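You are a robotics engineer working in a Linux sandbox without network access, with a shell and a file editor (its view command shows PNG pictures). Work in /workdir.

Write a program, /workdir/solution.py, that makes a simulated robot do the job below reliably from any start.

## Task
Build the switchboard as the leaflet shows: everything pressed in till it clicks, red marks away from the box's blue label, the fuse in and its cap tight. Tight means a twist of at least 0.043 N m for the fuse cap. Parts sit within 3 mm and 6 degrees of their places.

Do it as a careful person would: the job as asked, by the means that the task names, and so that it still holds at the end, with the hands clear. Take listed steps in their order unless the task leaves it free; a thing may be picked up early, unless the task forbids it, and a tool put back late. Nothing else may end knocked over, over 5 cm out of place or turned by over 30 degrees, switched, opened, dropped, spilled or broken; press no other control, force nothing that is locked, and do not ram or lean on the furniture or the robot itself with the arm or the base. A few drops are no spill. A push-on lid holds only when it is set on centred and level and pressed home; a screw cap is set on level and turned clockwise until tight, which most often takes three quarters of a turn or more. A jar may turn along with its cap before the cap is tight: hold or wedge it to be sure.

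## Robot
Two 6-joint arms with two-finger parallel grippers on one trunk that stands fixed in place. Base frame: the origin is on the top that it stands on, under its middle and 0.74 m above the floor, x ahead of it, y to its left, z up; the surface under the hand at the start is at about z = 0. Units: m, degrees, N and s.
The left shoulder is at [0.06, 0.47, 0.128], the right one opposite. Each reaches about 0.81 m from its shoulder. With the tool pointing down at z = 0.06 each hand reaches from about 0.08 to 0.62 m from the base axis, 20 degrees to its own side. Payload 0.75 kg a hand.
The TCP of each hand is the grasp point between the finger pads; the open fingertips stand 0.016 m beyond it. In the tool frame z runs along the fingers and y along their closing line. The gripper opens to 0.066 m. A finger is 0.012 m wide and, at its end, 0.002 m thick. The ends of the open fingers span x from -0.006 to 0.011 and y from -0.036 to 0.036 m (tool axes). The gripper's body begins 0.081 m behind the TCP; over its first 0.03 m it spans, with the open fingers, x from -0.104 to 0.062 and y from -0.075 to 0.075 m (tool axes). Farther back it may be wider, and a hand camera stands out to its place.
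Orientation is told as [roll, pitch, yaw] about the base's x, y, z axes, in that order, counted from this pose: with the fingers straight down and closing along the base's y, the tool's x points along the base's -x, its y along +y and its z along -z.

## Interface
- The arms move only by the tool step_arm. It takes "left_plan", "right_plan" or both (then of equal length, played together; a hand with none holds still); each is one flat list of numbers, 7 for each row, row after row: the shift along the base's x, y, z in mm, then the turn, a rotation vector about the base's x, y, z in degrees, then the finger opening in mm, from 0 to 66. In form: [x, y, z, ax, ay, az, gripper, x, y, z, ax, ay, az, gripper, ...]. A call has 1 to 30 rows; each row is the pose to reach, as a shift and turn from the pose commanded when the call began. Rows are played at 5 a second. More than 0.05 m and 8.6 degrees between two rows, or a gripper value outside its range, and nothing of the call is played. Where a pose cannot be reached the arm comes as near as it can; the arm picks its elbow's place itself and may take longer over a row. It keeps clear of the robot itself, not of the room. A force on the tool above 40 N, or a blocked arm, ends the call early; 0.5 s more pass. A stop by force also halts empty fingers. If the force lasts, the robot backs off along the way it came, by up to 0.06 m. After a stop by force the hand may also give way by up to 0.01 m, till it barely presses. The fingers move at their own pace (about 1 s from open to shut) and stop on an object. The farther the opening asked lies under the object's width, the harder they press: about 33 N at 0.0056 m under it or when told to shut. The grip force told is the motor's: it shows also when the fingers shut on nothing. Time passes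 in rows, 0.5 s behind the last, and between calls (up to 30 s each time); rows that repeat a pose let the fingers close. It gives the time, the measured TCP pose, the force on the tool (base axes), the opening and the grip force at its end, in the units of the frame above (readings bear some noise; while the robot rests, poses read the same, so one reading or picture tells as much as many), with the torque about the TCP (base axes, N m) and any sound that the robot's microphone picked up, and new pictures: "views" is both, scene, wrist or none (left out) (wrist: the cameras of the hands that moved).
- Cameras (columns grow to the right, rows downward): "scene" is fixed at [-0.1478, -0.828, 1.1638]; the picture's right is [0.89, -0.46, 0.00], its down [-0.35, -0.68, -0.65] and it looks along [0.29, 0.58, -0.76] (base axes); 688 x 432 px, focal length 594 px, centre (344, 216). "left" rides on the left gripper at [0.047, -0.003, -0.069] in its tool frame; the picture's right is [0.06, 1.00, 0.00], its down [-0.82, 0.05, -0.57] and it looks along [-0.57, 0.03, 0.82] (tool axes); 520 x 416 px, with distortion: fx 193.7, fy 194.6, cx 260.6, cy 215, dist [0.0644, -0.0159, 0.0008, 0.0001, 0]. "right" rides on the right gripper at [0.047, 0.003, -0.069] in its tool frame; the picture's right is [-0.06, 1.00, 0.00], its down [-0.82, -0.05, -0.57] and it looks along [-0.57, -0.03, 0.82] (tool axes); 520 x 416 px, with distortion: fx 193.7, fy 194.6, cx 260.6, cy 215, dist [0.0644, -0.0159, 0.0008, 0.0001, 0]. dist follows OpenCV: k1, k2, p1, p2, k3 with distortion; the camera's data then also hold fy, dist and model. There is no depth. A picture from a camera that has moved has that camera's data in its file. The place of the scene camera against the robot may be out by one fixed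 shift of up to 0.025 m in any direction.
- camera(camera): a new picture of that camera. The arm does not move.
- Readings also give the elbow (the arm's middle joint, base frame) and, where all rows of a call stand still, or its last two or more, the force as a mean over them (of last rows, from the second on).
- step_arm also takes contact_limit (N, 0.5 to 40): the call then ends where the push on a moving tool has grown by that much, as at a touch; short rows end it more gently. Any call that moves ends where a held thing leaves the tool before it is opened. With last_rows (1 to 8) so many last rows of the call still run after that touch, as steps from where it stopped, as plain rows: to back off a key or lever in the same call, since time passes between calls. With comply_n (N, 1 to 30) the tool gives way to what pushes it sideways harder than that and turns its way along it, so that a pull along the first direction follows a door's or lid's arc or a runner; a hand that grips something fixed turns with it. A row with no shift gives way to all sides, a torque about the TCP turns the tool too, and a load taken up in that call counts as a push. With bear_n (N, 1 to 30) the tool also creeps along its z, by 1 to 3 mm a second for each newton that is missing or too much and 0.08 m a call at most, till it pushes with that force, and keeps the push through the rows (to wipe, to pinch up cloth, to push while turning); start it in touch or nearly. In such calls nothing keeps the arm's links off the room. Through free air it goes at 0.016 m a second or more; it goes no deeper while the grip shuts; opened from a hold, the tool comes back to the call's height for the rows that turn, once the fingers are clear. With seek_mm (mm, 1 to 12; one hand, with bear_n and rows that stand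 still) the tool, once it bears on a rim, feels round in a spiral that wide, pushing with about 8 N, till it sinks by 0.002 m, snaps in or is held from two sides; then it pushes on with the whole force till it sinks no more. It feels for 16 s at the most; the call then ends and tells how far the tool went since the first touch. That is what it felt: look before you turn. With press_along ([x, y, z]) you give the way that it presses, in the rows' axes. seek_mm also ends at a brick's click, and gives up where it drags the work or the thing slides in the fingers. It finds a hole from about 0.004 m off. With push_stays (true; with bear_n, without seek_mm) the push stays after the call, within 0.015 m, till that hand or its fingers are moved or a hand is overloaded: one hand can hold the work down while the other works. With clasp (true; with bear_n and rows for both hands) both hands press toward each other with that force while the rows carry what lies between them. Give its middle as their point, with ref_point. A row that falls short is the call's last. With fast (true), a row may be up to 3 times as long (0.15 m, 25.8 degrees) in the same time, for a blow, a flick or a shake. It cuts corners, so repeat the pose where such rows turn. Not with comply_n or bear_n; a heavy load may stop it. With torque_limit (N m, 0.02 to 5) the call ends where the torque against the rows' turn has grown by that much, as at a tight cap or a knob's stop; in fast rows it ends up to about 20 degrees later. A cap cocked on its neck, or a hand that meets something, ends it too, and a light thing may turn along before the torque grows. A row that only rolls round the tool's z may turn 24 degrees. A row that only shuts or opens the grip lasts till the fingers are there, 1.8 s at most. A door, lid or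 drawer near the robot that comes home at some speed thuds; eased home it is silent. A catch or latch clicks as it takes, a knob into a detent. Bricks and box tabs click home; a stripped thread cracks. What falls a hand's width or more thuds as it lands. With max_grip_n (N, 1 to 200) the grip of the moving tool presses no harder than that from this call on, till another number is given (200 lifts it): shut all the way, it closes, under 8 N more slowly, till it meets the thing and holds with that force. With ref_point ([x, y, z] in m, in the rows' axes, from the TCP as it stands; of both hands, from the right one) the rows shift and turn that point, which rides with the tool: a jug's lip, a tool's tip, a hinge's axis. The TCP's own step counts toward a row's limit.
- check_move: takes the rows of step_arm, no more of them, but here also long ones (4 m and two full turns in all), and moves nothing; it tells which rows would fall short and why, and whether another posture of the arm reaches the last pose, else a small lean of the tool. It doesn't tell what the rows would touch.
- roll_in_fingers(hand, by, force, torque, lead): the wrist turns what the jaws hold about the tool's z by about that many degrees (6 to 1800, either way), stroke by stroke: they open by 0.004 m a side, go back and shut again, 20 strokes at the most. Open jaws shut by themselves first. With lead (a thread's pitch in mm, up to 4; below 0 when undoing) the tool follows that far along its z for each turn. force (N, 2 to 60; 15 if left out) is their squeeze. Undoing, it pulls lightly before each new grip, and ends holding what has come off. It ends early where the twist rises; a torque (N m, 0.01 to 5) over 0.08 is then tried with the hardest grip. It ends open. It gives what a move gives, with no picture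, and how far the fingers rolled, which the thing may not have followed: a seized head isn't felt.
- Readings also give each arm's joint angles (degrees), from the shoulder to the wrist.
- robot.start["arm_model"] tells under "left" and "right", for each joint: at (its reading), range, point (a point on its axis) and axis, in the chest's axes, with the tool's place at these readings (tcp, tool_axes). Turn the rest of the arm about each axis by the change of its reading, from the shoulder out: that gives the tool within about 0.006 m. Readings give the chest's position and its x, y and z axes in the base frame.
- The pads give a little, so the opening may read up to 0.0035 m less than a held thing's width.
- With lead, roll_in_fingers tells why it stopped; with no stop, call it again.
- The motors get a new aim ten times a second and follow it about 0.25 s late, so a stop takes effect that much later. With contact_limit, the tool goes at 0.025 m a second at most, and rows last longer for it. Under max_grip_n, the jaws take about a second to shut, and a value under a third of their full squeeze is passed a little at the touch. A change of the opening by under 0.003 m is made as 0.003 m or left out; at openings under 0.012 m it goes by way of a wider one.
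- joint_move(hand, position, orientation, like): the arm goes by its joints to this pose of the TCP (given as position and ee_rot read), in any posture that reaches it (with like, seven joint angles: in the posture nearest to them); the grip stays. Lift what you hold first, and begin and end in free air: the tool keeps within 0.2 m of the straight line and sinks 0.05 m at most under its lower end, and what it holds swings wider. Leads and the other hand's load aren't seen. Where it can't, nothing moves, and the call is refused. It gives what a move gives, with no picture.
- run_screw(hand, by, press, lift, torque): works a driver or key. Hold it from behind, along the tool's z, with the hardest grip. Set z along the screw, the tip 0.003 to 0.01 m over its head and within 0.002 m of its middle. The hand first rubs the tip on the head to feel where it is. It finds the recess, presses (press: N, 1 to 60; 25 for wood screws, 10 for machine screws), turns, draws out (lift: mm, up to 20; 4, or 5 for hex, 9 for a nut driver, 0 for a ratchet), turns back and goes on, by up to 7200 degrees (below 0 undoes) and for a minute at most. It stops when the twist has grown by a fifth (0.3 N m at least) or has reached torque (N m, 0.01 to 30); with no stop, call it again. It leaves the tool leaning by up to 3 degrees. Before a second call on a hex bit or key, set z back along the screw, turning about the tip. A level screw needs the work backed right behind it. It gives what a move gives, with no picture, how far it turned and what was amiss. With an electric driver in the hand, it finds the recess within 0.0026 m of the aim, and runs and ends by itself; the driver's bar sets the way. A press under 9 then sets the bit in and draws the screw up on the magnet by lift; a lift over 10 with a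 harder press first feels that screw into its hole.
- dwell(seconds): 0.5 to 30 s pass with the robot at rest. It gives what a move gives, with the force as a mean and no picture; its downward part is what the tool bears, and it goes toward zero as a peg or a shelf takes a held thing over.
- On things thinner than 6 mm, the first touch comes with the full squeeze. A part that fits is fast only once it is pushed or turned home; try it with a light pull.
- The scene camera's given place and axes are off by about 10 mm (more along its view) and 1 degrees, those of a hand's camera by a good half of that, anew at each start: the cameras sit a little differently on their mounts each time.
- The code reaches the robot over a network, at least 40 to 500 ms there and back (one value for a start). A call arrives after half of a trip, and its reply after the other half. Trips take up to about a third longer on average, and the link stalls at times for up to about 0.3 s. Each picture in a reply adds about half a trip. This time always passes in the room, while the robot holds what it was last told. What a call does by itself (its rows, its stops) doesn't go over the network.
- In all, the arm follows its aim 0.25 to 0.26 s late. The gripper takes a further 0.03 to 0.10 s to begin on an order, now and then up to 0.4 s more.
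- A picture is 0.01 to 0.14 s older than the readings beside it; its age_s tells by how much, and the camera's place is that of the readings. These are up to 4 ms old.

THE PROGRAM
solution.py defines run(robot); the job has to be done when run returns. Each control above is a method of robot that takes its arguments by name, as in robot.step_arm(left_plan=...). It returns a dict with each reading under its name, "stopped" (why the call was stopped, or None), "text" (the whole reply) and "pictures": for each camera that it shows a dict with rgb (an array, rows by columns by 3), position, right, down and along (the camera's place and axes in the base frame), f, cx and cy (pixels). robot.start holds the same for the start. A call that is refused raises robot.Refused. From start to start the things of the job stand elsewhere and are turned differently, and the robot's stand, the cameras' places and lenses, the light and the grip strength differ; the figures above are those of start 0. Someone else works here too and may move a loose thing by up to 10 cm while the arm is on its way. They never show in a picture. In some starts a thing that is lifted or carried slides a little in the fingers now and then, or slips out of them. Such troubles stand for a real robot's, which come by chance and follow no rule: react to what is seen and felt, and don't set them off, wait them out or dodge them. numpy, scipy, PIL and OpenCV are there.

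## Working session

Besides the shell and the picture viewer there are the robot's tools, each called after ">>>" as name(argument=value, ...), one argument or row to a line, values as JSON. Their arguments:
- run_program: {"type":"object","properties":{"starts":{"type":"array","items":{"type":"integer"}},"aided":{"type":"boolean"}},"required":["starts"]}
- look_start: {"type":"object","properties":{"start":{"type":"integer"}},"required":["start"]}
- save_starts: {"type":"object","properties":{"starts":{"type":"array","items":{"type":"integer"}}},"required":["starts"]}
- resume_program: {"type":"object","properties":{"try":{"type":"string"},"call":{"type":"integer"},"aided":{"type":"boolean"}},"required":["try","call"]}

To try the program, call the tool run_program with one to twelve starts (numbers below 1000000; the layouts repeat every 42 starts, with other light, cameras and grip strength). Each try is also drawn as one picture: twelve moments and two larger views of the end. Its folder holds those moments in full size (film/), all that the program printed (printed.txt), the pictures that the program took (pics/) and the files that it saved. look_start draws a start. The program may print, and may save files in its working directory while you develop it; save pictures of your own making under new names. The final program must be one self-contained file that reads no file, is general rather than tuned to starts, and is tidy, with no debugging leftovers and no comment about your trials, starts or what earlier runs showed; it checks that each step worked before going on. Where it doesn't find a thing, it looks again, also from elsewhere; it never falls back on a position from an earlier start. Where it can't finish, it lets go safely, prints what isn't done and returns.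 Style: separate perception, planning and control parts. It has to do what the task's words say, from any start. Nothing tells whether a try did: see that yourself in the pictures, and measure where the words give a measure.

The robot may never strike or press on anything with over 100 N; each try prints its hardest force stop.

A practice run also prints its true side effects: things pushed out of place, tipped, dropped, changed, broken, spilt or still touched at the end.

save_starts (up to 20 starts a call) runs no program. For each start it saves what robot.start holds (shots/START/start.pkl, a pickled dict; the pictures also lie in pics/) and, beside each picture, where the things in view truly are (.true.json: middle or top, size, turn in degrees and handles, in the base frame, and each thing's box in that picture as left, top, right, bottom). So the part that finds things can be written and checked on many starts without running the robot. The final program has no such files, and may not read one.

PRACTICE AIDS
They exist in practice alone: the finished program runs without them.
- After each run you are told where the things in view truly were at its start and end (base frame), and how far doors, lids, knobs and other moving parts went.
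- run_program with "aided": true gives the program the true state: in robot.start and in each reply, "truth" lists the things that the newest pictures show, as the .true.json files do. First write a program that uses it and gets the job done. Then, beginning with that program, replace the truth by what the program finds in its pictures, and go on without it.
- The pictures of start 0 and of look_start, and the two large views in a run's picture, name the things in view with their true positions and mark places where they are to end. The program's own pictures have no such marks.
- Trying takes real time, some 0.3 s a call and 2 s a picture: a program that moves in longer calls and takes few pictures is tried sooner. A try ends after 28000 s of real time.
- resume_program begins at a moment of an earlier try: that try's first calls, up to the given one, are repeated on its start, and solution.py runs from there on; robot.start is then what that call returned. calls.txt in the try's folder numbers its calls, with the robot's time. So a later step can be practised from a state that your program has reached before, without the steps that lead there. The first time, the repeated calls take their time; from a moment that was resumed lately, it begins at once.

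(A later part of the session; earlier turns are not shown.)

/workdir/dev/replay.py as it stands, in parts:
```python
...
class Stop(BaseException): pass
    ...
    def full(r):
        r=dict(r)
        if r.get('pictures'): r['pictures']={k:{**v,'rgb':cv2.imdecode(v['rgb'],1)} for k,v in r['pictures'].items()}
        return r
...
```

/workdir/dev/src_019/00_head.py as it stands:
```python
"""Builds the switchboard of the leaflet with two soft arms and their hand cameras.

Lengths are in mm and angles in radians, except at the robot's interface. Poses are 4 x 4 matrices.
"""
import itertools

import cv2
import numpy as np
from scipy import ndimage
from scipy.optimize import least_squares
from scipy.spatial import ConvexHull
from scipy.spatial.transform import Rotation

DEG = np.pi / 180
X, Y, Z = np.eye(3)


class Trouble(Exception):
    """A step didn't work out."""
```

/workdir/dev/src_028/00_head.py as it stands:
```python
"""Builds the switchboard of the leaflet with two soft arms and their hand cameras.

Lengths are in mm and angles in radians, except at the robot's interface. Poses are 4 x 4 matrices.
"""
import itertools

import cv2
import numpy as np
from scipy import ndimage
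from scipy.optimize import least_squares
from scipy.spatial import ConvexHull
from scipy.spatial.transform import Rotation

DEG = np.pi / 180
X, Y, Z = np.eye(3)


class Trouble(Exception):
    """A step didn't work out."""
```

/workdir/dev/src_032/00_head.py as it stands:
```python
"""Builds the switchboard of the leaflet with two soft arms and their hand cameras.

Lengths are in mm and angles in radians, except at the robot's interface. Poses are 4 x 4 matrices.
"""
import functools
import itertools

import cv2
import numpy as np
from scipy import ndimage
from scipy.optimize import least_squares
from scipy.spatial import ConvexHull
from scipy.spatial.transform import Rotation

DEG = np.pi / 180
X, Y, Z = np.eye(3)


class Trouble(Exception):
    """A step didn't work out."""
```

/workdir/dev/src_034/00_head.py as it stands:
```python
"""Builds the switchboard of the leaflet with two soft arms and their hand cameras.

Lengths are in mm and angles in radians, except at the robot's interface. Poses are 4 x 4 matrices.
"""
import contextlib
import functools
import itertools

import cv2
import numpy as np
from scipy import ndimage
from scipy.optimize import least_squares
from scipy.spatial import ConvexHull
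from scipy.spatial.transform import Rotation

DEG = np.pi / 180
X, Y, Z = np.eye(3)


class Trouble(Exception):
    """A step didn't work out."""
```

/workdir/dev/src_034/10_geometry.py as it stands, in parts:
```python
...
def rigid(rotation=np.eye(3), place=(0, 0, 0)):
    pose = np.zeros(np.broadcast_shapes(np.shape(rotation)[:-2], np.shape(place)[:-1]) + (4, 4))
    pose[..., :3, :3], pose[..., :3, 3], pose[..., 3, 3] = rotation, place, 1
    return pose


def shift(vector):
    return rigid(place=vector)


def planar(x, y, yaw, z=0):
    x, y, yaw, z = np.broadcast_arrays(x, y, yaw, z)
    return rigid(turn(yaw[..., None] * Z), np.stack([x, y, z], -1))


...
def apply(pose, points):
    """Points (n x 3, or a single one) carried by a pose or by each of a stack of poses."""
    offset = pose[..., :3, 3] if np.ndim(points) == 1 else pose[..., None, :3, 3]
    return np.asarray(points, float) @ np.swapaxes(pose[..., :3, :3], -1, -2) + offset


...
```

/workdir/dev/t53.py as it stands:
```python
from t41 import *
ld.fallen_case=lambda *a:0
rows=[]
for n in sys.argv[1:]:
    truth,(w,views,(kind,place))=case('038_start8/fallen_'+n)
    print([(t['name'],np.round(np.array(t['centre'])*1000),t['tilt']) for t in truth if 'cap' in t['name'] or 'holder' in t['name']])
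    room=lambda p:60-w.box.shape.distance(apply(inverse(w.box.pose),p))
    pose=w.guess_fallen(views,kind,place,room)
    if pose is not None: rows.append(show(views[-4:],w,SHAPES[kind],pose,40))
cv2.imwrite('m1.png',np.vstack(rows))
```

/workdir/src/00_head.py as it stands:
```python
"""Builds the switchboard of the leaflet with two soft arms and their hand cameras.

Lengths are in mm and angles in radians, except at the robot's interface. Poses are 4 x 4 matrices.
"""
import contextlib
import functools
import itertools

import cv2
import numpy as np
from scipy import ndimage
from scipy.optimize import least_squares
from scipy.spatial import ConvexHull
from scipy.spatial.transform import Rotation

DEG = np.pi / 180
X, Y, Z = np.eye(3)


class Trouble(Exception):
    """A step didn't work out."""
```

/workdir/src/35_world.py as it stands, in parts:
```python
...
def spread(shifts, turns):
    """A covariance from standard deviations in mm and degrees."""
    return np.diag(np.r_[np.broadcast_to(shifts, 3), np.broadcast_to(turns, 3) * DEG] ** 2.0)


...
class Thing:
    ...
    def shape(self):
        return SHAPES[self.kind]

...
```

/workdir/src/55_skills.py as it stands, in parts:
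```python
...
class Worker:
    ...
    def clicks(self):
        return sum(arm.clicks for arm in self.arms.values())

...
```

View /workdir/dev/m1.png

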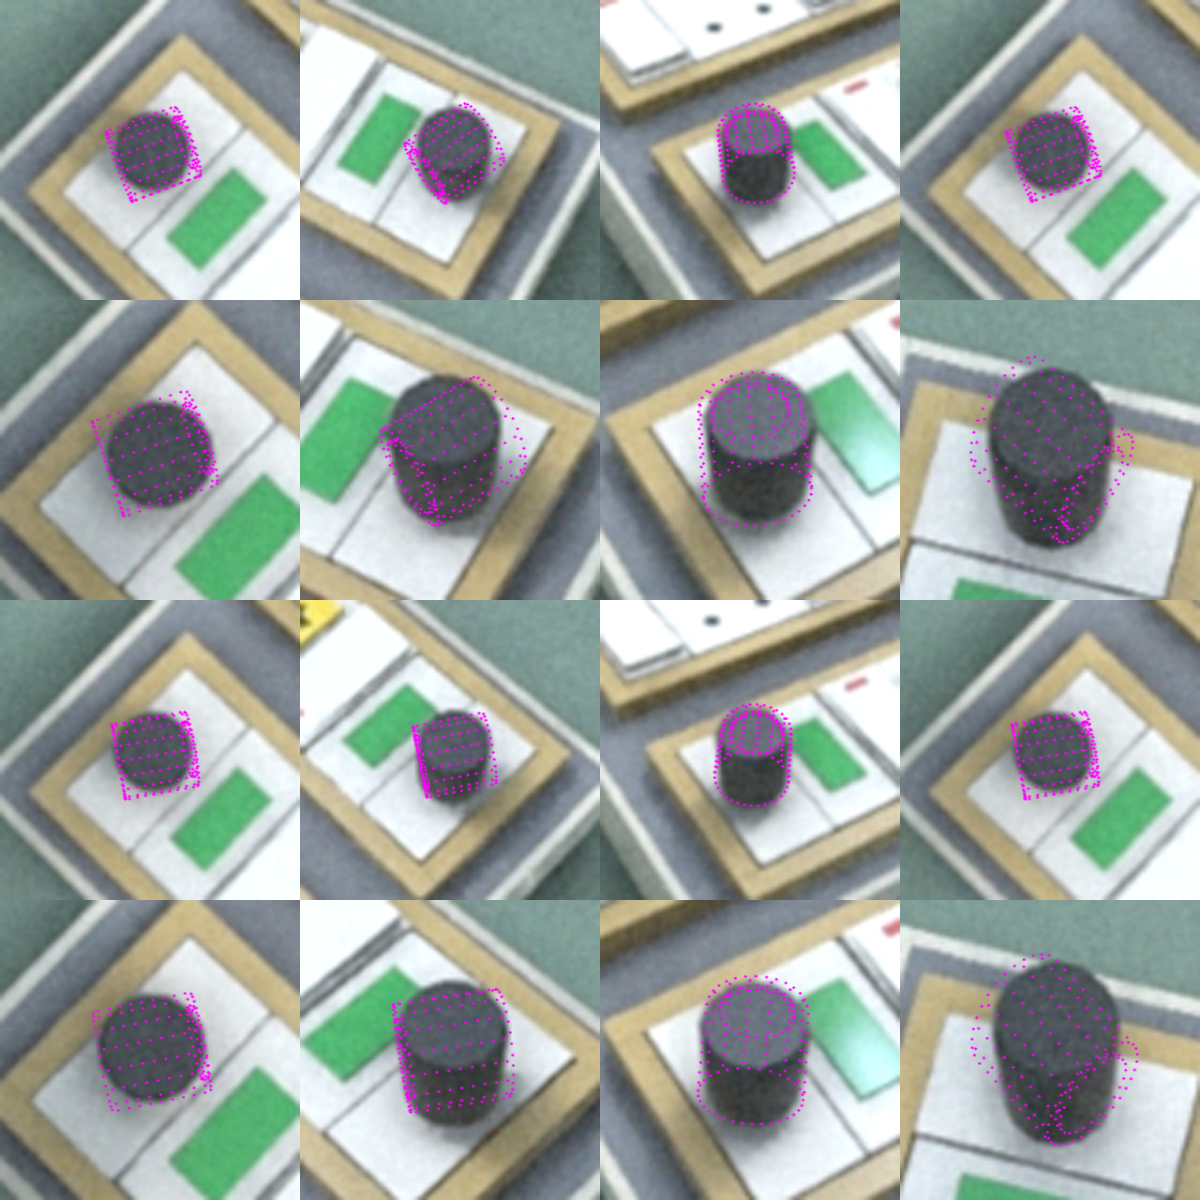

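```bash
cd /workdir; dev/e <<'E'
sub(W,"""        search = spread(1, 50 / shape.radius)
""","""        if kind in ('knob', 'fuse cap'):
            level = np.concatenate([shape.rests[:1], planar(0, 0, np.arange(0, 180, 22.5) * DEG) @ shape.rests[1]])
            level = rigid(level[:, :3, :3], apply(poses[worths.argmax()], shape.middle)) @ shift(-shape.middle)
            poses, worths = np.concatenate([poses, level]), np.r_[worths, np.full(len(level), worths.max())]
        search = spread(1, 50 / shape.radius)
""")
sub(J,"""        self.earlier_clicks, last = self.worker.clicks(), None
        for _ in range(8):
""","""        self.earlier_clicks, self.worker.vain_searches, last = self.worker.clicks(), 0, None
        for _ in range(8):
""")
E
grep -n "vain" src/*; cd dev; python t53.py 998 1017 1059 1078 | grep FALLEN; cat both.sh; grep -n "class Trouble" -A3 ../src/*
```

```text
src/60_job.py:198:        self.earlier_clicks, self.worker.vain_searches, last = self.worker.clicks(), 0, None
  FALLEN? fuse cap 3 0.85 0.98 middle [ 306.28 -128.14   63.81] tilt 0.00
  FALLEN? fuse cap 7 0.85 1.00 middle [ 305.93 -128.47   62.28] tilt 0.00
  FALLEN? fuse cap 3 0.79 1.00 middle [ 305.61 -129.48   61.55] tilt 0.00
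  FALLEN? fuse cap 7 0.80 1.00 middle [ 306.45 -128.5    61.78] tilt 0.00
#!/bin/bash
cd /workdir/dev; python $1 0 ${@:2} > o1.txt 2>&1 & python $1 1 ${@:2} > o2.txt 2>&1; wait; cat o1.txt o2.txt
../src/00_head.py:20:class Trouble(Exception):
../src/00_head.py-21-    """A step didn't work out."""
```

```bash
cd /workdir; dev/e <<'E'
sub(J,"""        self.earlier_clicks, self.worker.vain_searches, last = self.worker.clicks(), 0, None
        for _ in range(8):
""","""        self.earlier_clicks, tries, last = self.worker.clicks(), 9, None
        while tries > 0:
""")
sub(J,"""                last = trouble
""","""                last, tries = trouble, tries - (4 if isinstance(trouble, Missing) else 1)
""")
sub(J,"raise Trouble(f'no {kind} was found')","raise Missing(f'no {kind} was found')")
E
cat >> src/00_head.py <<'E'


class Missing(Trouble):
    """A part was sought everywhere in vain."""
E
tail -12 src/00_head.py; python dev/build.py; cat dev/sum.sh
```

```text
from scipy.spatial.transform import Rotation

DEG = np.pi / 180
X, Y, Z = np.eye(3)


class Trouble(Exception):
    """A step didn't work out."""


class Missing(Trouble):
    """A part was sought everywhere in vain."""
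2624 lines
#!/bin/bash
cd /workdir; for d in runs/$1_*; do echo "== $d"; grep -E "TROUBLE|CRASH|SEARCH|SLID|gone|stop |SEATED (cap|knob)|refind|route|cpu|check " $d/notes.txt | cut -c1-${2:-150}; echo "hops: $(grep -c '  insert \[' $d/notes.txt) fails: $(grep -c 'False score' $d/notes.txt)"; done; date
```

>>> run_program(
  starts=[210,216,219,221,223,225,229,230,231,232,234,235],
)

```text
start 210: the program ran to its end; ended at 1763 s after 1051 calls; force stops 0; side effects: none; picture: runs/039_start210/film.png
truly, at the start (base frame, m): switchboard box middle [0.332, -0.041, 0.02], turned 91.0 degrees; cartridge fuse middle [0.336, -0.243, 0.021], turned -86.0 degrees; switch module middle [0.234, 0.292, 0.011], turned -82.0 degrees; socket module middle [0.449, -0.19, 0.016], turned -87.0 degrees; switch module middle [0.141, 0.075, 0.011], turned -34.0 degrees; socket module middle [0.168, -0.018, 0.016], turned -107.0 degrees; fuse holder module middle [0.148, 0.342, 0.011], turned 65.0 degrees; pilot light module middle [0.493, 0.145, 0.01], turned -33.0 degrees; switch module middle [0.238, 0.19, 0.011], turned 123.0 degrees; bell push module middle [0.369, 0.161, 0.01], turned 103.0 degrees; fan regulator module middle [0.215, -0.235, 0.021], turned -55.0 degrees; regulator knob middle [0.456, 0.021, 0.008], turned -1.0 degrees; fuse cap middle [0.33, -0.402, 0.009], turned -46.0 degrees; cover frame middle [0.519, 0.33, 0.004], turned 50.0 degrees; cover frame middle [0.522, -0.355, 0.004], turned 63.0 degrees; fuse block middle [0.336, -0.243, 0.008], turned -86.0 degrees
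truly, at the end (base frame, m): switchboard box middle [0.331, -0.038, 0.02], turned 90.0 degrees; cartridge fuse middle [0.37, -0.094, 0.045], turned 86.0 degrees; switch module middle [0.292, -0.094, 0.035], turned 90.0 degrees; socket module middle [0.292, 0.007, 0.034], turned 90.0 degrees; switch module middle [0.37, -0.049, 0.035], turned 90.0 degrees; socket module middle [0.292, -0.061, 0.034], turned 90.0 degrees; fuse holder module middle [0.37, -0.094, 0.036], turned 90.0 degrees; pilot light module middle [0.37, -0.072, 0.034], turned -90.0 degrees; switch module middle [0.292, -0.027, 0.036], turned 90.0 degrees; bell push module middle [0.37, -0.027, 0.035], turned 90.0 degrees; fan regulator module middle [0.37, 0.007, 0.039], turned 90.0 degrees; regulator knob middle [0.37, 0.007, 0.058], turned 92.0 degrees; fuse cap middle [0.37, -0.094, 0.058], turned -119.0 degrees; cover frame middle [0.37, -0.038, 0.044], turned 90.0 degrees; cover frame middle [0.292, -0.038, 0.044], turned 90.0 degrees; wide lamp collar middle [0.26, 0.52, 0.006], turned -90.0 degrees

start 216: the program ran to its end; ended at 1954 s after 1039 calls; force stops 0; side effects: none; picture: runs/039_start216/film.png
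truly, at the start (base frame, m): switchboard box middle [0.351, -0.047, 0.02], turned 73.0 degrees; switch module middle [0.51, 0.029, 0.011], turned -55.0 degrees; socket module middle [0.344, -0.296, 0.016], turned 8.0 degrees; switch module middle [0.072, 0.117, 0.011], turned -159.0 degrees; socket module middle [0.508, -0.252, 0.016], turned 88.0 degrees; fuse holder module middle [0.334, 0.226, 0.011], turned -177.0 degrees; pilot light module middle [0.194, 0.317, 0.01], turned 161.0 degrees; switch module middle [0.149, 0.052, 0.011], turned 109.0 degrees; bell push module middle [0.312, 0.112, 0.01], turned 58.0 degrees; fan regulator module middle [0.387, -0.199, 0.021], turned 4.0 degrees; regulator knob middle [0.499, -0.151, 0.008], turned -35.0 degrees; fuse cap middle [0.188, -0.182, 0.009], turned -167.0 degrees; cover frame middle [0.489, 0.222, 0.004], turned -157.0 degrees; cover frame middle [0.305, -0.56, 0.004], turned -21.0 degrees; fuse block middle [0.431, -0.404, 0.008], turned -52.0 degrees; lamp oil bowl middle [0.38, 0.415, 0.012], turned -90.0 degrees
truly, at the end (base frame, m): switchboard box middle [0.35, -0.052, 0.02], turned 73.0 degrees; switch module middle [0.316, -0.03, 0.036], turned 73.0 degrees; socket module middle [0.306, -0.062, 0.034], turned 73.0 degrees; switch module middle [0.383, -0.074, 0.036], turned 72.0 degrees; socket module middle [0.326, 0.002, 0.034], turned 73.0 degrees; fuse holder module middle [0.37, -0.117, 0.036], turned 73.0 degrees; pilot light module middle [0.376, -0.096, 0.034], turned 73.0 degrees; switch module middle [0.296, -0.094, 0.035], turned 73.0 degrees; bell push module middle [0.39, -0.053, 0.035], turned 73.0 degrees; fan regulator module middle [0.4, -0.021, 0.039], turned 73.0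 degrees; regulator knob middle [0.4, -0.021, 0.058], turned 69.0 degrees; fuse cap middle [0.37, -0.117, 0.058], turned 119.0 degrees; cover frame middle [0.387, -0.064, 0.044], turned -107.0 degrees; cover frame middle [0.312, -0.04, 0.044], turned 72.0 degrees; long lamp stem middle [0.26, 0.5, 0.04], turned -90.0 degrees; wide lamp collar middle [0.26, 0.42, 0.006], turned -90.0 degrees

start 219: the program ran to its end; ended at 2048 s after 1136 calls; force stops 0; side effects: none; picture: runs/039_start219/film.png
truly, at the start (base frame, m): switchboard box middle [0.27, -0.032, 0.02], turned 105.0 degrees; cartridge fuse middle [0.286, -0.326, 0.021], turned -111.0 degrees; switch module middle [0.427, -0.026, 0.011], turned -58.0 degrees; socket module middle [0.099, -0.21, 0.016], turned 173.0 degrees; switch module middle [0.035, 0.112, 0.011], turned -16.0 degrees; socket module middle [0.224, -0.446, 0.016], turned 21.0 degrees; fuse holder module middle [0.047, 0.193, 0.011], turned -92.0 degrees; pilot light module middle [0.468, 0.045, 0.01], turned 160.0 degrees; switch module middle [0.11, 0.02, 0.011], turned -103.0 degrees; bell push module middle [0.334, 0.22, 0.01], turned 118.0 degrees; fan regulator module middle [0.423, -0.165, 0.021], turned 67.0 degrees; regulator knob middle [0.226, -0.306, 0.008], turned 85.0 degrees; fuse cap middle [0.191, -0.22, 0.009], turned 90.0 degrees; cover frame middle [0.509, 0.271, 0.004], turned 4.0 degrees; cover frame middle [0.414, -0.388, 0.004], turned 144.0 degrees; fuse block middle [0.286, -0.326, 0.008], turned -111.0 degrees
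truly, at the end (base frame, m): switchboard box middle [0.271, -0.033, 0.02], turned 104.0 degrees; cartridge fuse middle [0.322, -0.078, 0.045], turned -165.0 degrees; switch module middle [0.23, -0.031, 0.035], turned 104.0 degrees; socket module middle [0.238, -0.064, 0.034], turned 104.0 degrees; switch module middle [0.311, -0.034, 0.035], turned 104.0 degrees; socket module middle [0.222, 0.002, 0.034], turned 104.0 degrees; fuse holder module middle [0.322, -0.078, 0.036], turned 104.0 degrees; pilot light module middle [0.316, -0.056, 0.034], turned -76.0 degrees; switch module middle [0.246, -0.097, 0.035], turned 104.0 degrees; bell push module middle [0.306, -0.012, 0.035], turned 104.0 degrees; fan regulator module middle [0.297, 0.02, 0.039], turned 104.0 degrees; regulator knob middle [0.297, 0.02, 0.058], turned 99.0 degrees; fuse cap middle [0.322, -0.078, 0.058], turned 24.0 degrees; cover frame middle [0.308, -0.023, 0.044], turned -76.0 degrees; cover frame middle [0.233, -0.042, 0.044], turned 104.0 degrees; lamp oil bowl middle [0.33, 0.465, 0.012], turned -90.0 degrees

start 221: the program ran to its end; ended at 1762 s after 1061 calls; force stops 0; side effects: none; picture: runs/039_start221/film.png
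truly, at the start (base frame, m): switchboard box middle [0.357, 0.025, 0.02], turned 176.0 degrees; cartridge fuse middle [0.265, -0.239, 0.021], turned -126.0 degrees; switch module middle [0.327, 0.169, 0.011], turned -9.0 degrees; socket module middle [0.138, -0.052, 0.016], turned 64.0 degrees; switch module middle [0.205, 0.377, 0.011], turned 102.0 degrees; socket module middle [0.119, -0.177, 0.016], turned 136.0 degrees; fuse holder module middle [0.5, 0.01, 0.011], turned 62.0 degrees; pilot light module middle [0.41, 0.19, 0.01], turned 93.0 degrees; switch module middle [0.511, 0.138, 0.011], turned -96.0 degrees; bell push module middle [0.453, 0.253, 0.01], turned 34.0 degrees; fan regulator module middle [0.287, -0.137, 0.021], turned -86.0 degrees; regulator knob middle [0.259, 0.244, 0.008], turned 75.0 degrees; fuse cap middle [0.437, -0.317, 0.009], turned 132.0 degrees; cover frame middle [0.401, 0.378, 0.004], turned 97.0 degrees; cover frame middle [0.464, -0.168, 0.004], turned -67.0 degrees; fuse block middle [0.265, -0.239, 0.008], turned -126.0 degrees
truly, at the end (base frame, m): switchboard box middle [0.357, 0.027, 0.02], turned 174.0 degrees; switch module middle [0.409, -0.018, 0.036], turned 174.0 degrees; socket module middle [0.375, -0.014, 0.034], turned 174.0 degrees; switch module middle [0.372, 0.065, 0.036], turned 174.0 degrees; socket module middle [0.308, -0.007, 0.034], turned 174.0 degrees; fuse holder module middle [0.417, 0.06, 0.036], turned -6.0 degrees; pilot light module middle [0.395, 0.062, 0.034], turned 174.0 degrees; switch module middle [0.342, -0.011, 0.035], turned 174.0 degrees; bell push module middle [0.35, 0.067, 0.035], turned 174.0 degrees; fan regulator module middle [0.316, 0.07, 0.039], turned 174.0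 degrees; regulator knob middle [0.316, 0.07, 0.058], turned 171.0 degrees; fuse cap middle [0.417, 0.06, 0.058], turned -16.0 degrees; cover frame middle [0.361, 0.066, 0.044], turned 174.0 degrees; cover frame middle [0.353, -0.012, 0.044], turned -6.0 degrees; wide lamp collar middle [0.26, 0.57, 0.006], turned -90.0 degrees; long lamp stem middle [0.26, 0.65, 0.04], turned -90.0 degrees

start 223: the program ran to its end; ended at 2128 s after 1150 calls; force stops 0; side effects: none; picture: runs/039_start223/film.png
truly, at the start (base frame, m): switchboard box middle [0.416, 0.098, 0.02], turned -15.0 degrees; cartridge fuse middle [0.376, -0.28, 0.021], turned -117.0 degrees; switch module middle [0.39, 0.245, 0.011], turned -136.0 degrees; socket module middle [0.466, -0.08, 0.016], turned -129.0 degrees; switch module middle [0.159, 0.251, 0.011], turned 22.0 degrees; socket module middle [0.221, -0.301, 0.016], turned 155.0 degrees; fuse holder module middle [0.374, 0.347, 0.011], turned 76.0 degrees; pilot light module middle [0.23, 0.248, 0.01], turned -171.0 degrees; switch module middle [0.263, 0.003, 0.011], turned 134.0 degrees; bell push module middle [0.226, 0.431, 0.01], turned 170.0 degrees; fan regulator module middle [0.373, -0.185, 0.021], turned 98.0 degrees; regulator knob middle [0.341, -0.114, 0.008], turned 51.0 degrees; fuse cap middle [0.348, -0.365, 0.009], turned 158.0 degrees; cover frame middle [0.496, 0.362, 0.004], turned 68.0 degrees; cover frame middle [0.474, -0.252, 0.004], turned -90.0 degrees; fuse block middle [0.376, -0.28, 0.008], turned -117.0 degrees
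truly, at the end (base frame, m): switchboard box middle [0.417, 0.1, 0.02], turned -17.0 degrees; switch module middle [0.375, 0.154, 0.036], turned -17.0 degrees; socket module middle [0.407, 0.144, 0.034], turned -17.0 degrees; switch module middle [0.395, 0.067, 0.035], turned -17.0 degrees; socket module middle [0.472, 0.125, 0.034], turned -16.0 degrees; fuse holder module middle [0.352, 0.08, 0.036], turned 163.0 degrees; pilot light module middle [0.374, 0.073, 0.034], turned -17.0 degrees; switch module middle [0.439, 0.135, 0.035], turned -17.0 degrees; bell push module middle [0.417, 0.06, 0.035], turned -17.0 degrees; fan regulator module middle [0.449, 0.05, 0.039], turned -17.0 degrees; regulator knob middle [0.449, 0.05, 0.058], turned -17.0 degrees; fuse cap middle [0.352, 0.08, 0.058], turned 118.0 degrees; cover frame middle [0.406, 0.063, 0.044], turned 163.0 degrees; cover frame middle [0.428, 0.138, 0.044], turned -17.0 degrees; wide lamp collar middle [0.26, 0.52, 0.006], turned -90.0 degrees; long lamp stem middle [0.26, 0.6, 0.04], turned -90.0 degrees

start 225: the program ran to its end; ended at 1843 s after 982 calls; force stops 0; side effects: none; picture: runs/039_start225/film.png
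truly, at the start (base frame, m): switchboard box middle [0.278, -0.103, 0.02], turned 94.0 degrees; cartridge fuse middle [0.394, -0.4, 0.021], turned -119.0 degrees; switch module middle [0.466, 0.087, 0.011], turned 60.0 degrees; socket module middle [0.109, -0.106, 0.016], turned 0.0 degrees; switch module middle [0.147, -0.046, 0.011], turned 178.0 degrees; socket module middle [0.416, -0.204, 0.016], turned 160.0 degrees; fuse holder module middle [0.336, 0.26, 0.011], turned 149.0 degrees; pilot light module middle [0.126, 0.168, 0.01], turned 154.0 degrees; switch module middle [0.386, 0.039, 0.011], turned -55.0 degrees; bell push module middle [0.204, 0.157, 0.01], turned 33.0 degrees; fan regulator module middle [0.299, -0.34, 0.021], turned -108.0 degrees; regulator knob middle [0.419, -0.089, 0.008], turned 137.0 degrees; fuse cap middle [0.221, -0.448, 0.009], turned -18.0 degrees; cover frame middle [0.462, 0.215, 0.004], turned -71.0 degrees; cover frame middle [0.134, -0.283, 0.004], turned -85.0 degrees; fuse block middle [0.394, -0.4, 0.008], turned -119.0 degrees
truly, at the end (base frame, m): switchboard box middle [0.277, -0.106, 0.02], turned 94.0 degrees; switch module middle [0.316, -0.115, 0.035], turned 93.0 degrees; socket module middle [0.24, -0.131, 0.034], turned 93.0 degrees; switch module middle [0.242, -0.164, 0.035], turned 93.0 degrees; socket module middle [0.235, -0.063, 0.034], turned 93.0 degrees; fuse holder module middle [0.319, -0.159, 0.036], turned 94.0 degrees; pilot light module middle [0.318, -0.137, 0.034], turned 93.0 degrees; switch module middle [0.237, -0.097, 0.035], turned 93.0 degrees; bell push module middle [0.315, -0.092, 0.035], turned 94.0 degrees; fan regulator module middle [0.313, -0.058, 0.039], turned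 93.0 degrees; regulator knob middle [0.313, -0.058, 0.058], turned 93.0 degrees; fuse cap middle [0.319, -0.159, 0.058], turned -161.0 degrees; cover frame middle [0.316, -0.103, 0.044], turned -87.0 degrees; cover frame middle [0.238, -0.108, 0.044], turned -86.0 degrees; long lamp stem middle [0.21, 0.5, 0.04], turned -90.0 degrees; lamp finial middle [0.35, 0.525, 0.024], turned -90.0 degrees

start 229: the program ran to its end; ended at 2122 s after 1177 calls; force stops 0; side effects: none; picture: runs/039_start229/film.png
truly, at the start (base frame, m): switchboard box middle [0.354, 0.085, 0.02], turned -7.0 degrees; cartridge fuse middle [0.237, -0.248, 0.021], turned -118.0 degrees; switch module middle [0.14, 0.098, 0.011], turned 7.0 degrees; socket module middle [0.079, -0.257, 0.016], turned -77.0 degrees; switch module middle [0.327, 0.413, 0.011], turned 172.0 degrees; socket module middle [0.154, -0.184, 0.016], turned -6.0 degrees; fuse holder module middle [0.469, 0.221, 0.011], turned 131.0 degrees; pilot light module middle [0.303, 0.276, 0.01], turned 179.0 degrees; switch module middle [0.061, 0.229, 0.011], turned 33.0 degrees; bell push module middle [0.226, 0.343, 0.01], turned 80.0 degrees; fan regulator module middle [0.193, -0.094, 0.021], turned -51.0 degrees; regulator knob middle [0.154, -0.265, 0.008], turned 61.0 degrees; fuse cap middle [0.52, -0.247, 0.009], turned -153.0 degrees; cover frame middle [0.482, 0.384, 0.004], turned 105.0 degrees; cover frame middle [0.307, -0.109, 0.004], turned -125.0 degrees; fuse block middle [0.237, -0.248, 0.008], turned -118.0 degrees
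truly, at the end (base frame, m): switchboard box middle [0.353, 0.081, 0.02], turned -6.0 degrees; switch module middle [0.301, 0.126, 0.036], turned -6.0 degrees; socket module middle [0.335, 0.122, 0.034], turned -6.0 degrees; switch module middle [0.368, 0.119, 0.035], turned -6.0 degrees; socket module middle [0.402, 0.115, 0.034], turned -6.0 degrees; fuse holder module middle [0.293, 0.048, 0.036], turned 174.0 degrees; pilot light module middle [0.315, 0.046, 0.034], turned -6.0 degrees; switch module middle [0.338, 0.043, 0.036], turned -6.0 degrees; bell push module middle [0.36, 0.042, 0.035], turned -6.0 degrees; fan regulator module middle [0.394, 0.038, 0.039], turned -6.0 degrees; regulator knob middle [0.394, 0.038, 0.058], turned -6.0 degrees; fuse cap middle [0.293, 0.048, 0.058], turned -178.0 degrees; cover frame middle [0.349, 0.042, 0.044], turned 174.0 degrees; cover frame middle [0.357, 0.12, 0.044], turned -6.0 degrees; lamp oil bowl middle [0.33, 0.565, 0.012], turned -90.0 degrees; wide lamp collar middle [0.21, 0.57, 0.006], turned -90.0 degrees

start 230: the program ran to its end; ended at 1853 s after 1074 calls; force stops 0; side effects: none; picture: runs/039_start230/film.png
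truly, at the start (base frame, m): switchboard box middle [0.411, -0.243, 0.02], turned -88.0 degrees; cartridge fuse middle [0.359, -0.48, 0.021], turned -125.0 degrees; switch module middle [0.305, -0.011, 0.011], turned 75.0 degrees; socket module middle [0.225, -0.413, 0.016], turned -139.0 degrees; switch module middle [0.201, -0.242, 0.011], turned -21.0 degrees; socket module middle [0.163, -0.603, 0.016], turned 0.0 degrees; fuse holder module middle [0.175, 0.007, 0.011], turned -155.0 degrees; pilot light module middle [0.463, -0.03, 0.01], turned 5.0 degrees; switch module middle [0.243, -0.094, 0.011], turned -173.0 degrees; bell push module middle [0.204, -0.16, 0.01], turned -173.0 degrees; fan regulator module middle [0.374, -0.601, 0.021], turned 100.0 degrees; regulator knob middle [0.259, -0.352, 0.008], turned -92.0 degrees; fuse cap middle [0.424, -0.365, 0.009], turned 178.0 degrees; cover frame middle [0.263, 0.191, 0.004], turned 156.0 degrees; cover frame middle [0.478, -0.472, 0.004], turned -120.0 degrees; lamp finial middle [0.4, 0.425, 0.024], turned -90.0 degrees
truly, at the end (base frame, m): switchboard box middle [0.409, -0.244, 0.02], turned -87.0 degrees; switch module middle [0.446, -0.186, 0.036], turned -87.0 degrees; socket module middle [0.447, -0.22, 0.034], turned -88.0 degrees; switch module middle [0.449, -0.254, 0.035], turned -88.0 degrees; socket module middle [0.45, -0.288, 0.034], turned -88.0 degrees; fuse holder module middle [0.368, -0.19, 0.036], turned 92.0 degrees; pilot light module middle [0.369, -0.212, 0.034], turned -88.0 degrees; switch module middle [0.37, -0.235, 0.035], turned -87.0 degrees; bell push module middle [0.37, -0.257, 0.035], turned -87.0 degrees; fan regulator module middle [0.372, -0.291,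 0.039], turned -87.0 degrees; regulator knob middle [0.372, -0.291, 0.058], turned -89.0 degrees; fuse cap middle [0.368, -0.19, 0.058], turned -88.0 degrees; cover frame middle [0.37, -0.246, 0.044], turned -87.0 degrees; cover frame middle [0.448, -0.243, 0.044], turned 93.0 degrees; long lamp stem middle [0.26, 0.4, 0.04], turned -90.0 degrees; lamp foot middle [0.33, 0.525, 0.03], turned -90.0 degrees

start 231: the program ran to its end; ended at 1930 s after 1090 calls; force stops 0; side effects: none; picture: runs/039_start231/film.png
truly, at the start (base frame, m): switchboard box middle [0.387, 0.0, 0.02], turned -91.0 degrees; cartridge fuse middle [0.363, -0.23, 0.021], turned -122.0 degrees; switch module middle [0.512, -0.057, 0.011], turned -43.0 degrees; socket module middle [0.139, -0.147, 0.016], turned 80.0 degrees; switch module middle [0.468, 0.18, 0.011], turned 90.0 degrees; socket module middle [0.495, -0.136, 0.016], turned -176.0 degrees; fuse holder module middle [0.16, 0.044, 0.011], turned -19.0 degrees; pilot light module middle [0.128, 0.276, 0.01], turned 65.0 degrees; switch module middle [0.29, 0.37, 0.011], turned 29.0 degrees; bell push module middle [0.386, 0.19, 0.01], turned 11.0 degrees; fan regulator module middle [0.271, -0.369, 0.021], turned 103.0 degrees; regulator knob middle [0.242, -0.189, 0.008], turned -71.0 degrees; fuse cap middle [0.388, -0.134, 0.009], turned -8.0 degrees; cover frame middle [0.457, 0.33, 0.004], turned -60.0 degrees; cover frame middle [0.489, -0.308, 0.004], turned 3.0 degrees; fuse block middle [0.363, -0.23, 0.008], turned -122.0 degrees
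truly, at the end (base frame, m): switchboard box middle [0.387, 0.002, 0.02], turned -92.0 degrees; switch module middle [0.348, 0.014, 0.035], turned -92.0 degrees; socket module middle [0.427, 0.023, 0.034], turned -92.0 degrees; switch module middle [0.426, -0.011, 0.035], turned -92.0 degrees; socket module middle [0.425, -0.045, 0.034], turned -92.0 degrees; fuse holder module middle [0.349, 0.059, 0.036], turned 88.0 degrees; pilot light module middle [0.348, 0.036, 0.034], turned -92.0 degrees; switch module middle [0.427, 0.057, 0.035], turned -92.0 degrees; bell push module middle [0.347, -0.009, 0.035], turned -92.0 degrees; fan regulator module middle [0.347, -0.042, 0.039], turned -92.0 degrees; regulator knob middle [0.347, -0.042, 0.058], turned -93.0 degrees; fuse cap middle [0.349, 0.059, 0.058], turned 12.0 degrees; cover frame middle [0.348, 0.003, 0.044], turned -92.0 degrees; cover frame middle [0.426, 0.0, 0.044], turned -92.0 degrees; wide lamp collar middle [0.26, 0.52, 0.006], turned -90.0 degrees; long lamp stem middle [0.26, 0.6, 0.04], turned -90.0 degrees

start 232: the program ran to its end; ended at 1757 s after 1048 calls; force stops 0; side effects: none; picture: runs/039_start232/film.png
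truly, at the start (base frame, m): switchboard box middle [0.345, 0.057, 0.02], turned -87.0 degrees; cartridge fuse middle [0.47, -0.243, 0.021], turned -111.0 degrees; switch module middle [0.478, 0.114, 0.011], turned 173.0 degrees; socket module middle [0.212, -0.334, 0.016], turned 30.0 degrees; switch module middle [0.394, 0.266, 0.011], turned -178.0 degrees; socket module middle [0.291, -0.251, 0.016], turned 146.0 degrees; fuse holder module middle [0.214, 0.132, 0.011], turned 23.0 degrees; pilot light module middle [0.108, 0.12, 0.01], turned -40.0 degrees; switch module middle [0.315, 0.236, 0.011], turned -131.0 degrees; bell push module middle [0.324, 0.46, 0.01], turned -49.0 degrees; fan regulator module middle [0.218, -0.161, 0.021], turned 129.0 degrees; regulator knob middle [0.464, 0.042, 0.008], turned -57.0 degrees; fuse cap middle [0.12, -0.27, 0.009], turned 169.0 degrees; cover frame middle [0.551, 0.336, 0.004], turned 180.0 degrees; cover frame middle [0.383, -0.138, 0.004], turned 154.0 degrees; fuse block middle [0.47, -0.243, 0.008], turned -111.0 degrees
truly, at the end (base frame, m): switchboard box middle [0.347, 0.057, 0.02], turned -88.0 degrees; switch module middle [0.308, 0.067, 0.036], turned -88.0 degrees; socket module middle [0.388, 0.014, 0.034], turned -88.0 degrees; switch module middle [0.387, 0.048, 0.036], turned -88.0 degrees; socket module middle [0.386, 0.081, 0.034], turned -88.0 degrees; fuse holder module middle [0.306, 0.112, 0.036], turned -88.0 degrees; pilot light module middle [0.307, 0.089, 0.034], turned 92.0 degrees; switch module middle [0.384, 0.115, 0.035], turned -88.0 degrees; bell push module middle [0.309, 0.044, 0.035], turned -88.0 degrees; fan regulator module middle [0.31, 0.011, 0.039], turned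 -88.0 degrees; regulator knob middle [0.31, 0.011, 0.058], turned -85.0 degrees; fuse cap middle [0.306, 0.112, 0.058], turned 9.0 degrees; cover frame middle [0.308, 0.056, 0.044], turned -88.0 degrees; cover frame middle [0.386, 0.059, 0.044], turned 92.0 degrees; wide lamp collar middle [0.26, 0.57, 0.006], turned -90.0 degrees; lamp oil bowl middle [0.38, 0.565, 0.012], turned -90.0 degrees

start 234: the program ran to its end; ended at 1779 s after 1039 calls; force stops 0; side effects: none; picture: runs/039_start234/film.png
truly, at the start (base frame, m): switchboard box middle [0.345, -0.051, 0.02], turned -2.0 degrees; cartridge fuse middle [0.277, -0.341, 0.021], turned -88.0 degrees; switch module middle [0.406, 0.086, 0.011], turned 139.0 degrees; socket module middle [0.53, -0.262, 0.016], turned 7.0 degrees; switch module middle [0.285, 0.189, 0.011], turned -19.0 degrees; socket module middle [0.2, -0.243, 0.016], turned -79.0 degrees; fuse holder module middle [0.296, 0.104, 0.011], turned 45.0 degrees; pilot light module middle [0.236, 0.352, 0.01], turned 50.0 degrees; switch module middle [0.122, 0.128, 0.011], turned -117.0 degrees; bell push module middle [0.193, -0.034, 0.01], turned 62.0 degrees; fan regulator module middle [0.398, -0.461, 0.021], turned -5.0 degrees; regulator knob middle [0.313, -0.218, 0.008], turned 171.0 degrees; fuse cap middle [0.148, 0.028, 0.009], turned 70.0 degrees; cover frame middle [0.396, 0.334, 0.004], turned -129.0 degrees; cover frame middle [0.408, -0.245, 0.004], turned 77.0 degrees; fuse block middle [0.277, -0.341, 0.008], turned -88.0 degrees
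truly, at the end (base frame, m): switchboard box middle [0.344, -0.055, 0.02], turned -4.0 degrees; cartridge fuse middle [0.285, -0.09, 0.045], turned 100.0 degrees; switch module middle [0.33, -0.093, 0.035], turned -4.0 degrees; socket module middle [0.325, -0.014, 0.034], turned -4.0 degrees; switch module middle [0.291, -0.012, 0.035], turned -4.0 degrees; socket module middle [0.392, -0.02, 0.034], turned -4.0 degrees; fuse holder module middle [0.285, -0.09, 0.036], turned 176.0 degrees; pilot light module middle [0.308, -0.092, 0.034], turned -4.0 degrees; switch module middle [0.358, -0.017, 0.036], turned -5.0 degrees; bell push module middle [0.353, -0.095, 0.035], turned -4.0 degrees; fan regulator module middle [0.386, -0.097, 0.039], turned -4.0 degrees; regulator knob middle [0.386, -0.097, 0.058], turned -3.0 degrees; fuse cap middle [0.285, -0.09, 0.058], turned 10.0 degrees; cover frame middle [0.341, -0.094, 0.044], turned -4.0 degrees; cover frame middle [0.347, -0.016, 0.044], turned -5.0 degrees; lamp oil bowl middle [0.33, 0.515, 0.012], turned -90.0 degrees

start 235: the program ran to its end; ended at 2749 s after 1592 calls; force stops 1, the hardest at 40 N; side effects: wb fuse cap is still touched; picture: runs/039_start235/film.png
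truly, at the start (base frame, m): switchboard box middle [0.393, 0.108, 0.02], turned -178.0 degrees; cartridge fuse middle [0.43, -0.265, 0.021], turned -54.0 degrees; switch module middle [0.567, 0.27, 0.011], turned -25.0 degrees; socket module middle [0.317, -0.425, 0.016], turned 121.0 degrees; switch module middle [0.282, 0.322, 0.011], turned -54.0 degrees; socket module middle [0.239, -0.191, 0.016], turned -98.0 degrees; fuse holder module middle [0.125, 0.27, 0.011], turned 76.0 degrees; pilot light module middle [0.155, -0.024, 0.01], turned 19.0 degrees; switch module middle [0.255, 0.419, 0.011], turned 52.0 degrees; bell push module middle [0.211, 0.13, 0.01], turned -13.0 degrees; fan regulator module middle [0.197, -0.36, 0.021], turned 46.0 degrees; regulator knob middle [0.305, -0.06, 0.008], turned -133.0 degrees; fuse cap middle [0.336, -0.13, 0.009], turned 9.0 degrees; cover frame middle [0.439, 0.311, 0.004], turned -48.0 degrees; cover frame middle [0.476, -0.102, 0.004], turned 105.0 degrees; fuse block middle [0.43, -0.265, 0.008], turned -54.0 degrees
truly, at the end (base frame, m): switchboard box middle [0.404, 0.109, 0.02], turned -177.0 degrees; cartridge fuse middle [0.457, 0.151, 0.045], turned -88.0 degrees; switch module middle [0.395, 0.069, 0.036], turned -177.0 degrees; socket module middle [0.361, 0.068, 0.034], turned -177.0 degrees; switch module middle [0.412, 0.149, 0.035], turned -177.0 degrees; socket module middle [0.428, 0.071, 0.034], turned -177.0 degrees; fuse holder module middle [0.457, 0.152, 0.036], turned -177.0 degrees; pilot light module middle [0.435, 0.15, 0.034], turned 3.0 degrees; switch module middle [0.462, 0.073, 0.036], turned -177.0 degrees; bell push module middle [0.39, 0.147, 0.035], turned -177.0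 degrees; fan regulator module middle [0.356, 0.145, 0.039], turned -177.0 degrees; regulator knob middle [0.356, 0.145, 0.058], turned -178.0 degrees; fuse cap middle [0.295, 0.47, 0.354], turned 77.0 degrees; cover frame middle [0.406, 0.07, 0.044], turned 4.0 degrees; cover frame middle [0.401, 0.148, 0.044], turned -176.0 degrees; long lamp stem middle [0.26, 0.6, 0.04], turned -90.0 degrees
Stopped: the left arm was stopped on its way. Not done: fuse cap
```

```bash
cd /workdir; dev/sum.sh 039 130 | grep -v "route\|check " | head -120
```

```text
== runs/039_start210
[102 p36]    SLID switch False 0.62 0.83 [  4.32  -0.02  -1.51  -1.02 -10.58   0.39]
[108 p37]    SLID switch False 0.66 0.98 [-3.24  0.1   1.87  0.78  8.61 -0.01]
[818 p177]   SEATED knob knob True [ 0.13  0.12 -0.22 -0.03  0.04  0.11]
[1048 p206]   SEATED cap 728 [ 0.06  0.07 -0.97 -0.07  0.02  0.  ]
[1051 p206] cpu 111.49
hops: 14 fails: 8
== runs/039_start216
[671 p146]    SLID regulator False 0.65 0.82 [-0.8   0.24 -4.64  0.53  1.98  0.1 ]
[814 p172]   SEATED knob knob True [-0.22  0.05 -0.54 -0.1  -0.14  0.09]
[1036 p198]   SEATED cap 728 [ 0.02  0.03 -0.18 -0.06  0.06 -0.  ]
[1039 p198] cpu 106.94
hops: 14 fails: 6
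== runs/039_start219
[99 p36] stop right stopped in row 4 (right hand): the held thing left the tool; the commanded pose is now the measured one
[99 p36] TROUBLE the switch slipped out of the fingers
[99 p36]   SEARCH switch [425.93 -21.82   0.  ] [[423.0, -12.0, 22.0], [561.0, -175.0, 22.0], [355.0, 468.0, 10.0], [301.0, 193.0,
[334 p82]    SLID socket False 0.68 0.88 [-0.33 -0.31 -1.9  -0.54  2.54 -0.28]
[363 p86] stop left left hand out of reach, approached as far as the arm can: row 1 (row 1: the arm would meet the robot's body; s
[363 p86] TROUBLE the hand could not get down to the fuse holder
[383 p89] stop left stopped in row 12 (left hand): the held thing left the tool; the commanded pose is now the measured one
[383 p89] TROUBLE the fuse holder slipped out of the fingers
[384 p89]   SEARCH fuse holder [164.33 123.08   0.  ] [[423.0, -12.0, 22.0], [561.0, -175.0, 22.0], [518.0, 8.0, 17.0], [-84.0, 42
[540 p120]    SLID pilot light False 0.77 0.99 [-0.06  0.03 -2.01  0.02 -0.1   0.05]
[622 p135]    SLID switch False 0.13 0.83 [ 1.47 -0.09 -3.91 -0.29 -3.48 -0.29]
[803 p173] stop left stopped in row 17 (left hand): the held thing left the tool; the commanded pose is now the measured one
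[803 p173] TROUBLE the frame slipped out of the fingers
[803 p173]   SEARCH frame [330.61   2.07   0.  ] [[512.0, 5.0, 19.0], [529.0, -186.0, 20.0], [524.0, 166.0, 19.0], [423.0, -12.0, 
[828 p180] stop left stopped in row 10 (left hand): the held thing left the tool; the commanded pose is now the measured one
[828 p180] TROUBLE the frame slipped out of the fingers
[828 p180]   SEARCH frame [308.11 -17.73   0.  ] [[512.0, 5.0, 19.0], [518.0, 88.0, 12.0], [529.0, -186.0, 20.0], [524.0, 166.0, 1
[903 p197]   SEATED knob knob True [-0.19  0.07 -0.71 -0.03 -0.21  0.1 ]
[1133 p225]   SEATED cap 728 [ 0.15 -0.03 -0.91 -0.03  0.06 -0.  ]
[1136 p225] cpu 123.56
hops: 14 fails: 15
== runs/039_start221
[108 p38]   gone switch [220.27  20.03  -0.15]
[108 p38] TROUBLE the switch is not where or what it seemed
[109 p38]   SEARCH switch [220.27  20.03  -0.  ] [[-40.0, -97.0, 22.0], [-41.0, 190.0, 12.0], [-47.0, -319.0, 22.0], [-39.0, -235.
[713 p156]   refind 0.98 [-0.   -0.   -0.04 -0.03  0.03  0.08]
[713 p156] TROUBLE the box had moved
[803 p173] TROUBLE the knob is not clearly seen
[814 p177]    SLID knob False 0.85 0.97 [ 0.06 -0.   -0.44 -1.3  -2.37 -2.92]
[828 p180]   SEATED knob knob True [-0.13  0.09 -0.71 -0.01 -0.32  0.21]
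[1059 p207]   SEATED cap 728 [-0.03  0.17 -1.14 -0.11 -0.1   0.  ]
[1061 p207] cpu 114.76
hops: 14 fails: 14
== runs/039_start223
[102 p36]    SLID switch False 0.82 1.00 [-0.2  -0.02 -0.03 -0.05 -0.2   0.45]
[393 p93]    SLID fuse holder False 0.59 0.89 [  7.42   0.    -1.64   0.09 -13.09  -0.01]
[398 p94]    SLID fuse holder False 0.54 0.94 [-7.29 -0.12  3.51 -0.39 14.29 -0.16]
[917 p197]   SEATED knob knob True [-0.13  0.08 -1.75 -0.09 -0.11  0.08]
[943 p204]    SLID fuse False 0.28 0.87 [-0.05 -1.59 -0.28  5.43 -0.24 -0.  ]
[979 p214]    SLID fuse cap False 0.48 0.78 [-0.06 -1.05 -0.76 -2.86 -0.04  0.06]
[1148 p227]   SEATED cap 728 [ 0.05  0.   -0.81  0.02  0.07 -0.  ]
[1150 p227] cpu 120.63
hops: 14 fails: 8
== runs/039_start225
[327 p84]   gone frame [458.99 211.86   0.23]
[646 p149]   SEARCH frame [458.99 211.86   0.  ] [[505.0, 47.0, 17.0], [117.0, -84.0, 12.0], [502.0, -61.0, 22.0], [554.0, -230.0,
[750 p172]   SEATED knob knob True [ 0.04 -0.05 -0.82  0.11  0.39 -0.23]
[979 p200]   SEATED cap 728 [ 0.05  0.05 -0.39 -0.07 -0.   -0.  ]
[982 p200] cpu 100.12
hops: 14 fails: 6
== runs/039_start229
[870 p192]   SEATED knob knob True [-0.21 -0.15 -2.01  0.1  -0.2   0.05]
[897 p198]    SLID fuse False 0.25 0.89 [-3.74 -3.62  2.83  0.58 -1.15  0.03]
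[928 p199]    SLID fuse False 0.00 0.84 [  3.23   3.82  17.16  20.02 -18.86   0.07]
[937 p200] TROUBLE the fuse did not go into its place
[946 p200] TROUBLE no way was found to move the fuse
[946 p200]   SEARCH fuse [118.72 -85.31   0.  ] [[515.0, 65.0, 15.0], [132.0, 100.0, 14.0], [332.0, 416.0, 19.0], [347.0, -32.0, 1
[1174 p227]   SEATED cap 728 [ 0.12  0.06 -0.7  -0.03  0.09  0.  ]
[1177 p227] cpu 118.68
hops: 20 fails: 11
== runs/039_start230
[85 p32]   gone frame [268.96 191.76   0.07]
[85 p32]   gone frame [262.58 185.05  -0.05]
[85 p32]   gone frame [264.21 191.37   0.  ]
[243 p68] stop right stopped in row 5 (right hand): the held thing left the tool; the commanded pose is now the measured one
[243 p68] TROUBLE the switch slipped out of the fingers
[243 p68]   SEARCH switch [316.58 -91.79   0.  ] [[249.0, -97.0, 18.0], [551.0, -173.0, 14.0], [552.0, -239.0, 14.0], [266.0, 327.
[258 p71]   gone bell push [ 188.44 -161.34    9.  ]
[375 p94]   SEARCH fuse holder [ 188.44 -161.34    0.  ] [[553.0, -242.0, 15.0], [249.0, -97.0, 18.0], [551.0, -173.0, 14.0], [266
[390 p96]    SLID fuse holder True 0.32 0.95 [ 0.43 -0.4  -3.98  0.98  1.    0.39]
[464 p110]    SLID pilot light True 0.09 0.98 [0.56 4.84 4.44 0.72 1.48 0.02]
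[563 p129] TROUBLE the switch is not where or what it seemed
[578 p133]    SLID switch False 0.11 0.92 [ 0.48 -0.23 -3.78 -0.48 -1.19 -0.1 ]
[807 p177]    SLID frame False 0.00 1.00 [-0.1  -0.08 -4.27 -0.26  0.11 -0.11]
[857 p187]   SEATED knob knob True [-0.06  0.04 -0.   -0.03 -0.13  0.11]
[1071 p213]   SEATED cap 728 [ 0.13  0.04 -0.66 -0.11  0.1   0.  ]
[1074 p213] cpu 121.31
hops: 14 fails: 29
== runs/039_start231
[825 p181]   SEATED knob knob True [ 0.07  0.07 -0.09 -0.1  -0.04  0.06]
[1088 p215]   SEATED cap 728 [ 0.14 -0.06 -1.33  0.04  0.11 -0.  ]
[1090 p215] cpu 119.49
hops: 14 fails: 11
== runs/039_start232
[272 p72]   gone socket [ 210.21 -334.38    0.03]
[272 p72] TROUBLE the socket is not where or what it seemed
[391 p98]    SLID pilot light False 0.87 1.00 [ 0.01  0.11 -0.12  0.16  0.89 -0.  ]
[397 p99]    SLID pilot light False 0.85 0.99 [ 0.19  0.05 -0.16  0.08  0.64  0.22]
[740 p171] TROUBLE the knob is not clearly seen
[771 p178]   SEATED knob knob True [ 0.04  0.1  -0.32 -0.06  0.08 -0.02]
[1046 p214]   SEATED cap 728 [-0.09  0.11 -0.83 -0.05 -0.08 -0.  ]
[1048 p214] cpu 113.97
hops: 14 fails: 6
== runs/039_start234
[97 p36]    SLID switch False 0.25 1.00 [-2.53  0.25 -2.78  0.55  4.04 -0.17]
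[775 p179]   SEATED knob knob True [ 0.02 -0.2  -0.83  0.13  0.12 -0.09]
[783 p182]    SLID fuse False 0.74 0.92 [-0.37  0.87  0.31  3.17  0.06  0.03]
[801 p185]    SLID fuse False 0.72 0.89 [ 0.4   7.11  4.73 -6.4   1.45  0.02]
[835 p187]    SLID fuse False 0.51 0.91 [-0.02  3.63  3.62 19.02 -0.63  0.36]
[848 p189]    SLID fuse False 0.56 1.00 [-0.08 -1.21  1.6   5.28 -0.53  0.02]
[1036 p209]   SEATED cap 728 [ 0.03 -0.14 -0.45  0.02  0.26 -0.  ]
[1039 p209] cpu 110.92
hops: 19 fails: 4
== runs/039_start235
[97 p35] stop left stopped in row 25 (left hand): the held thing left the tool; the commanded pose is now the measured one
[97 p35] TROUBLE the switch slipped out of the fingers
```

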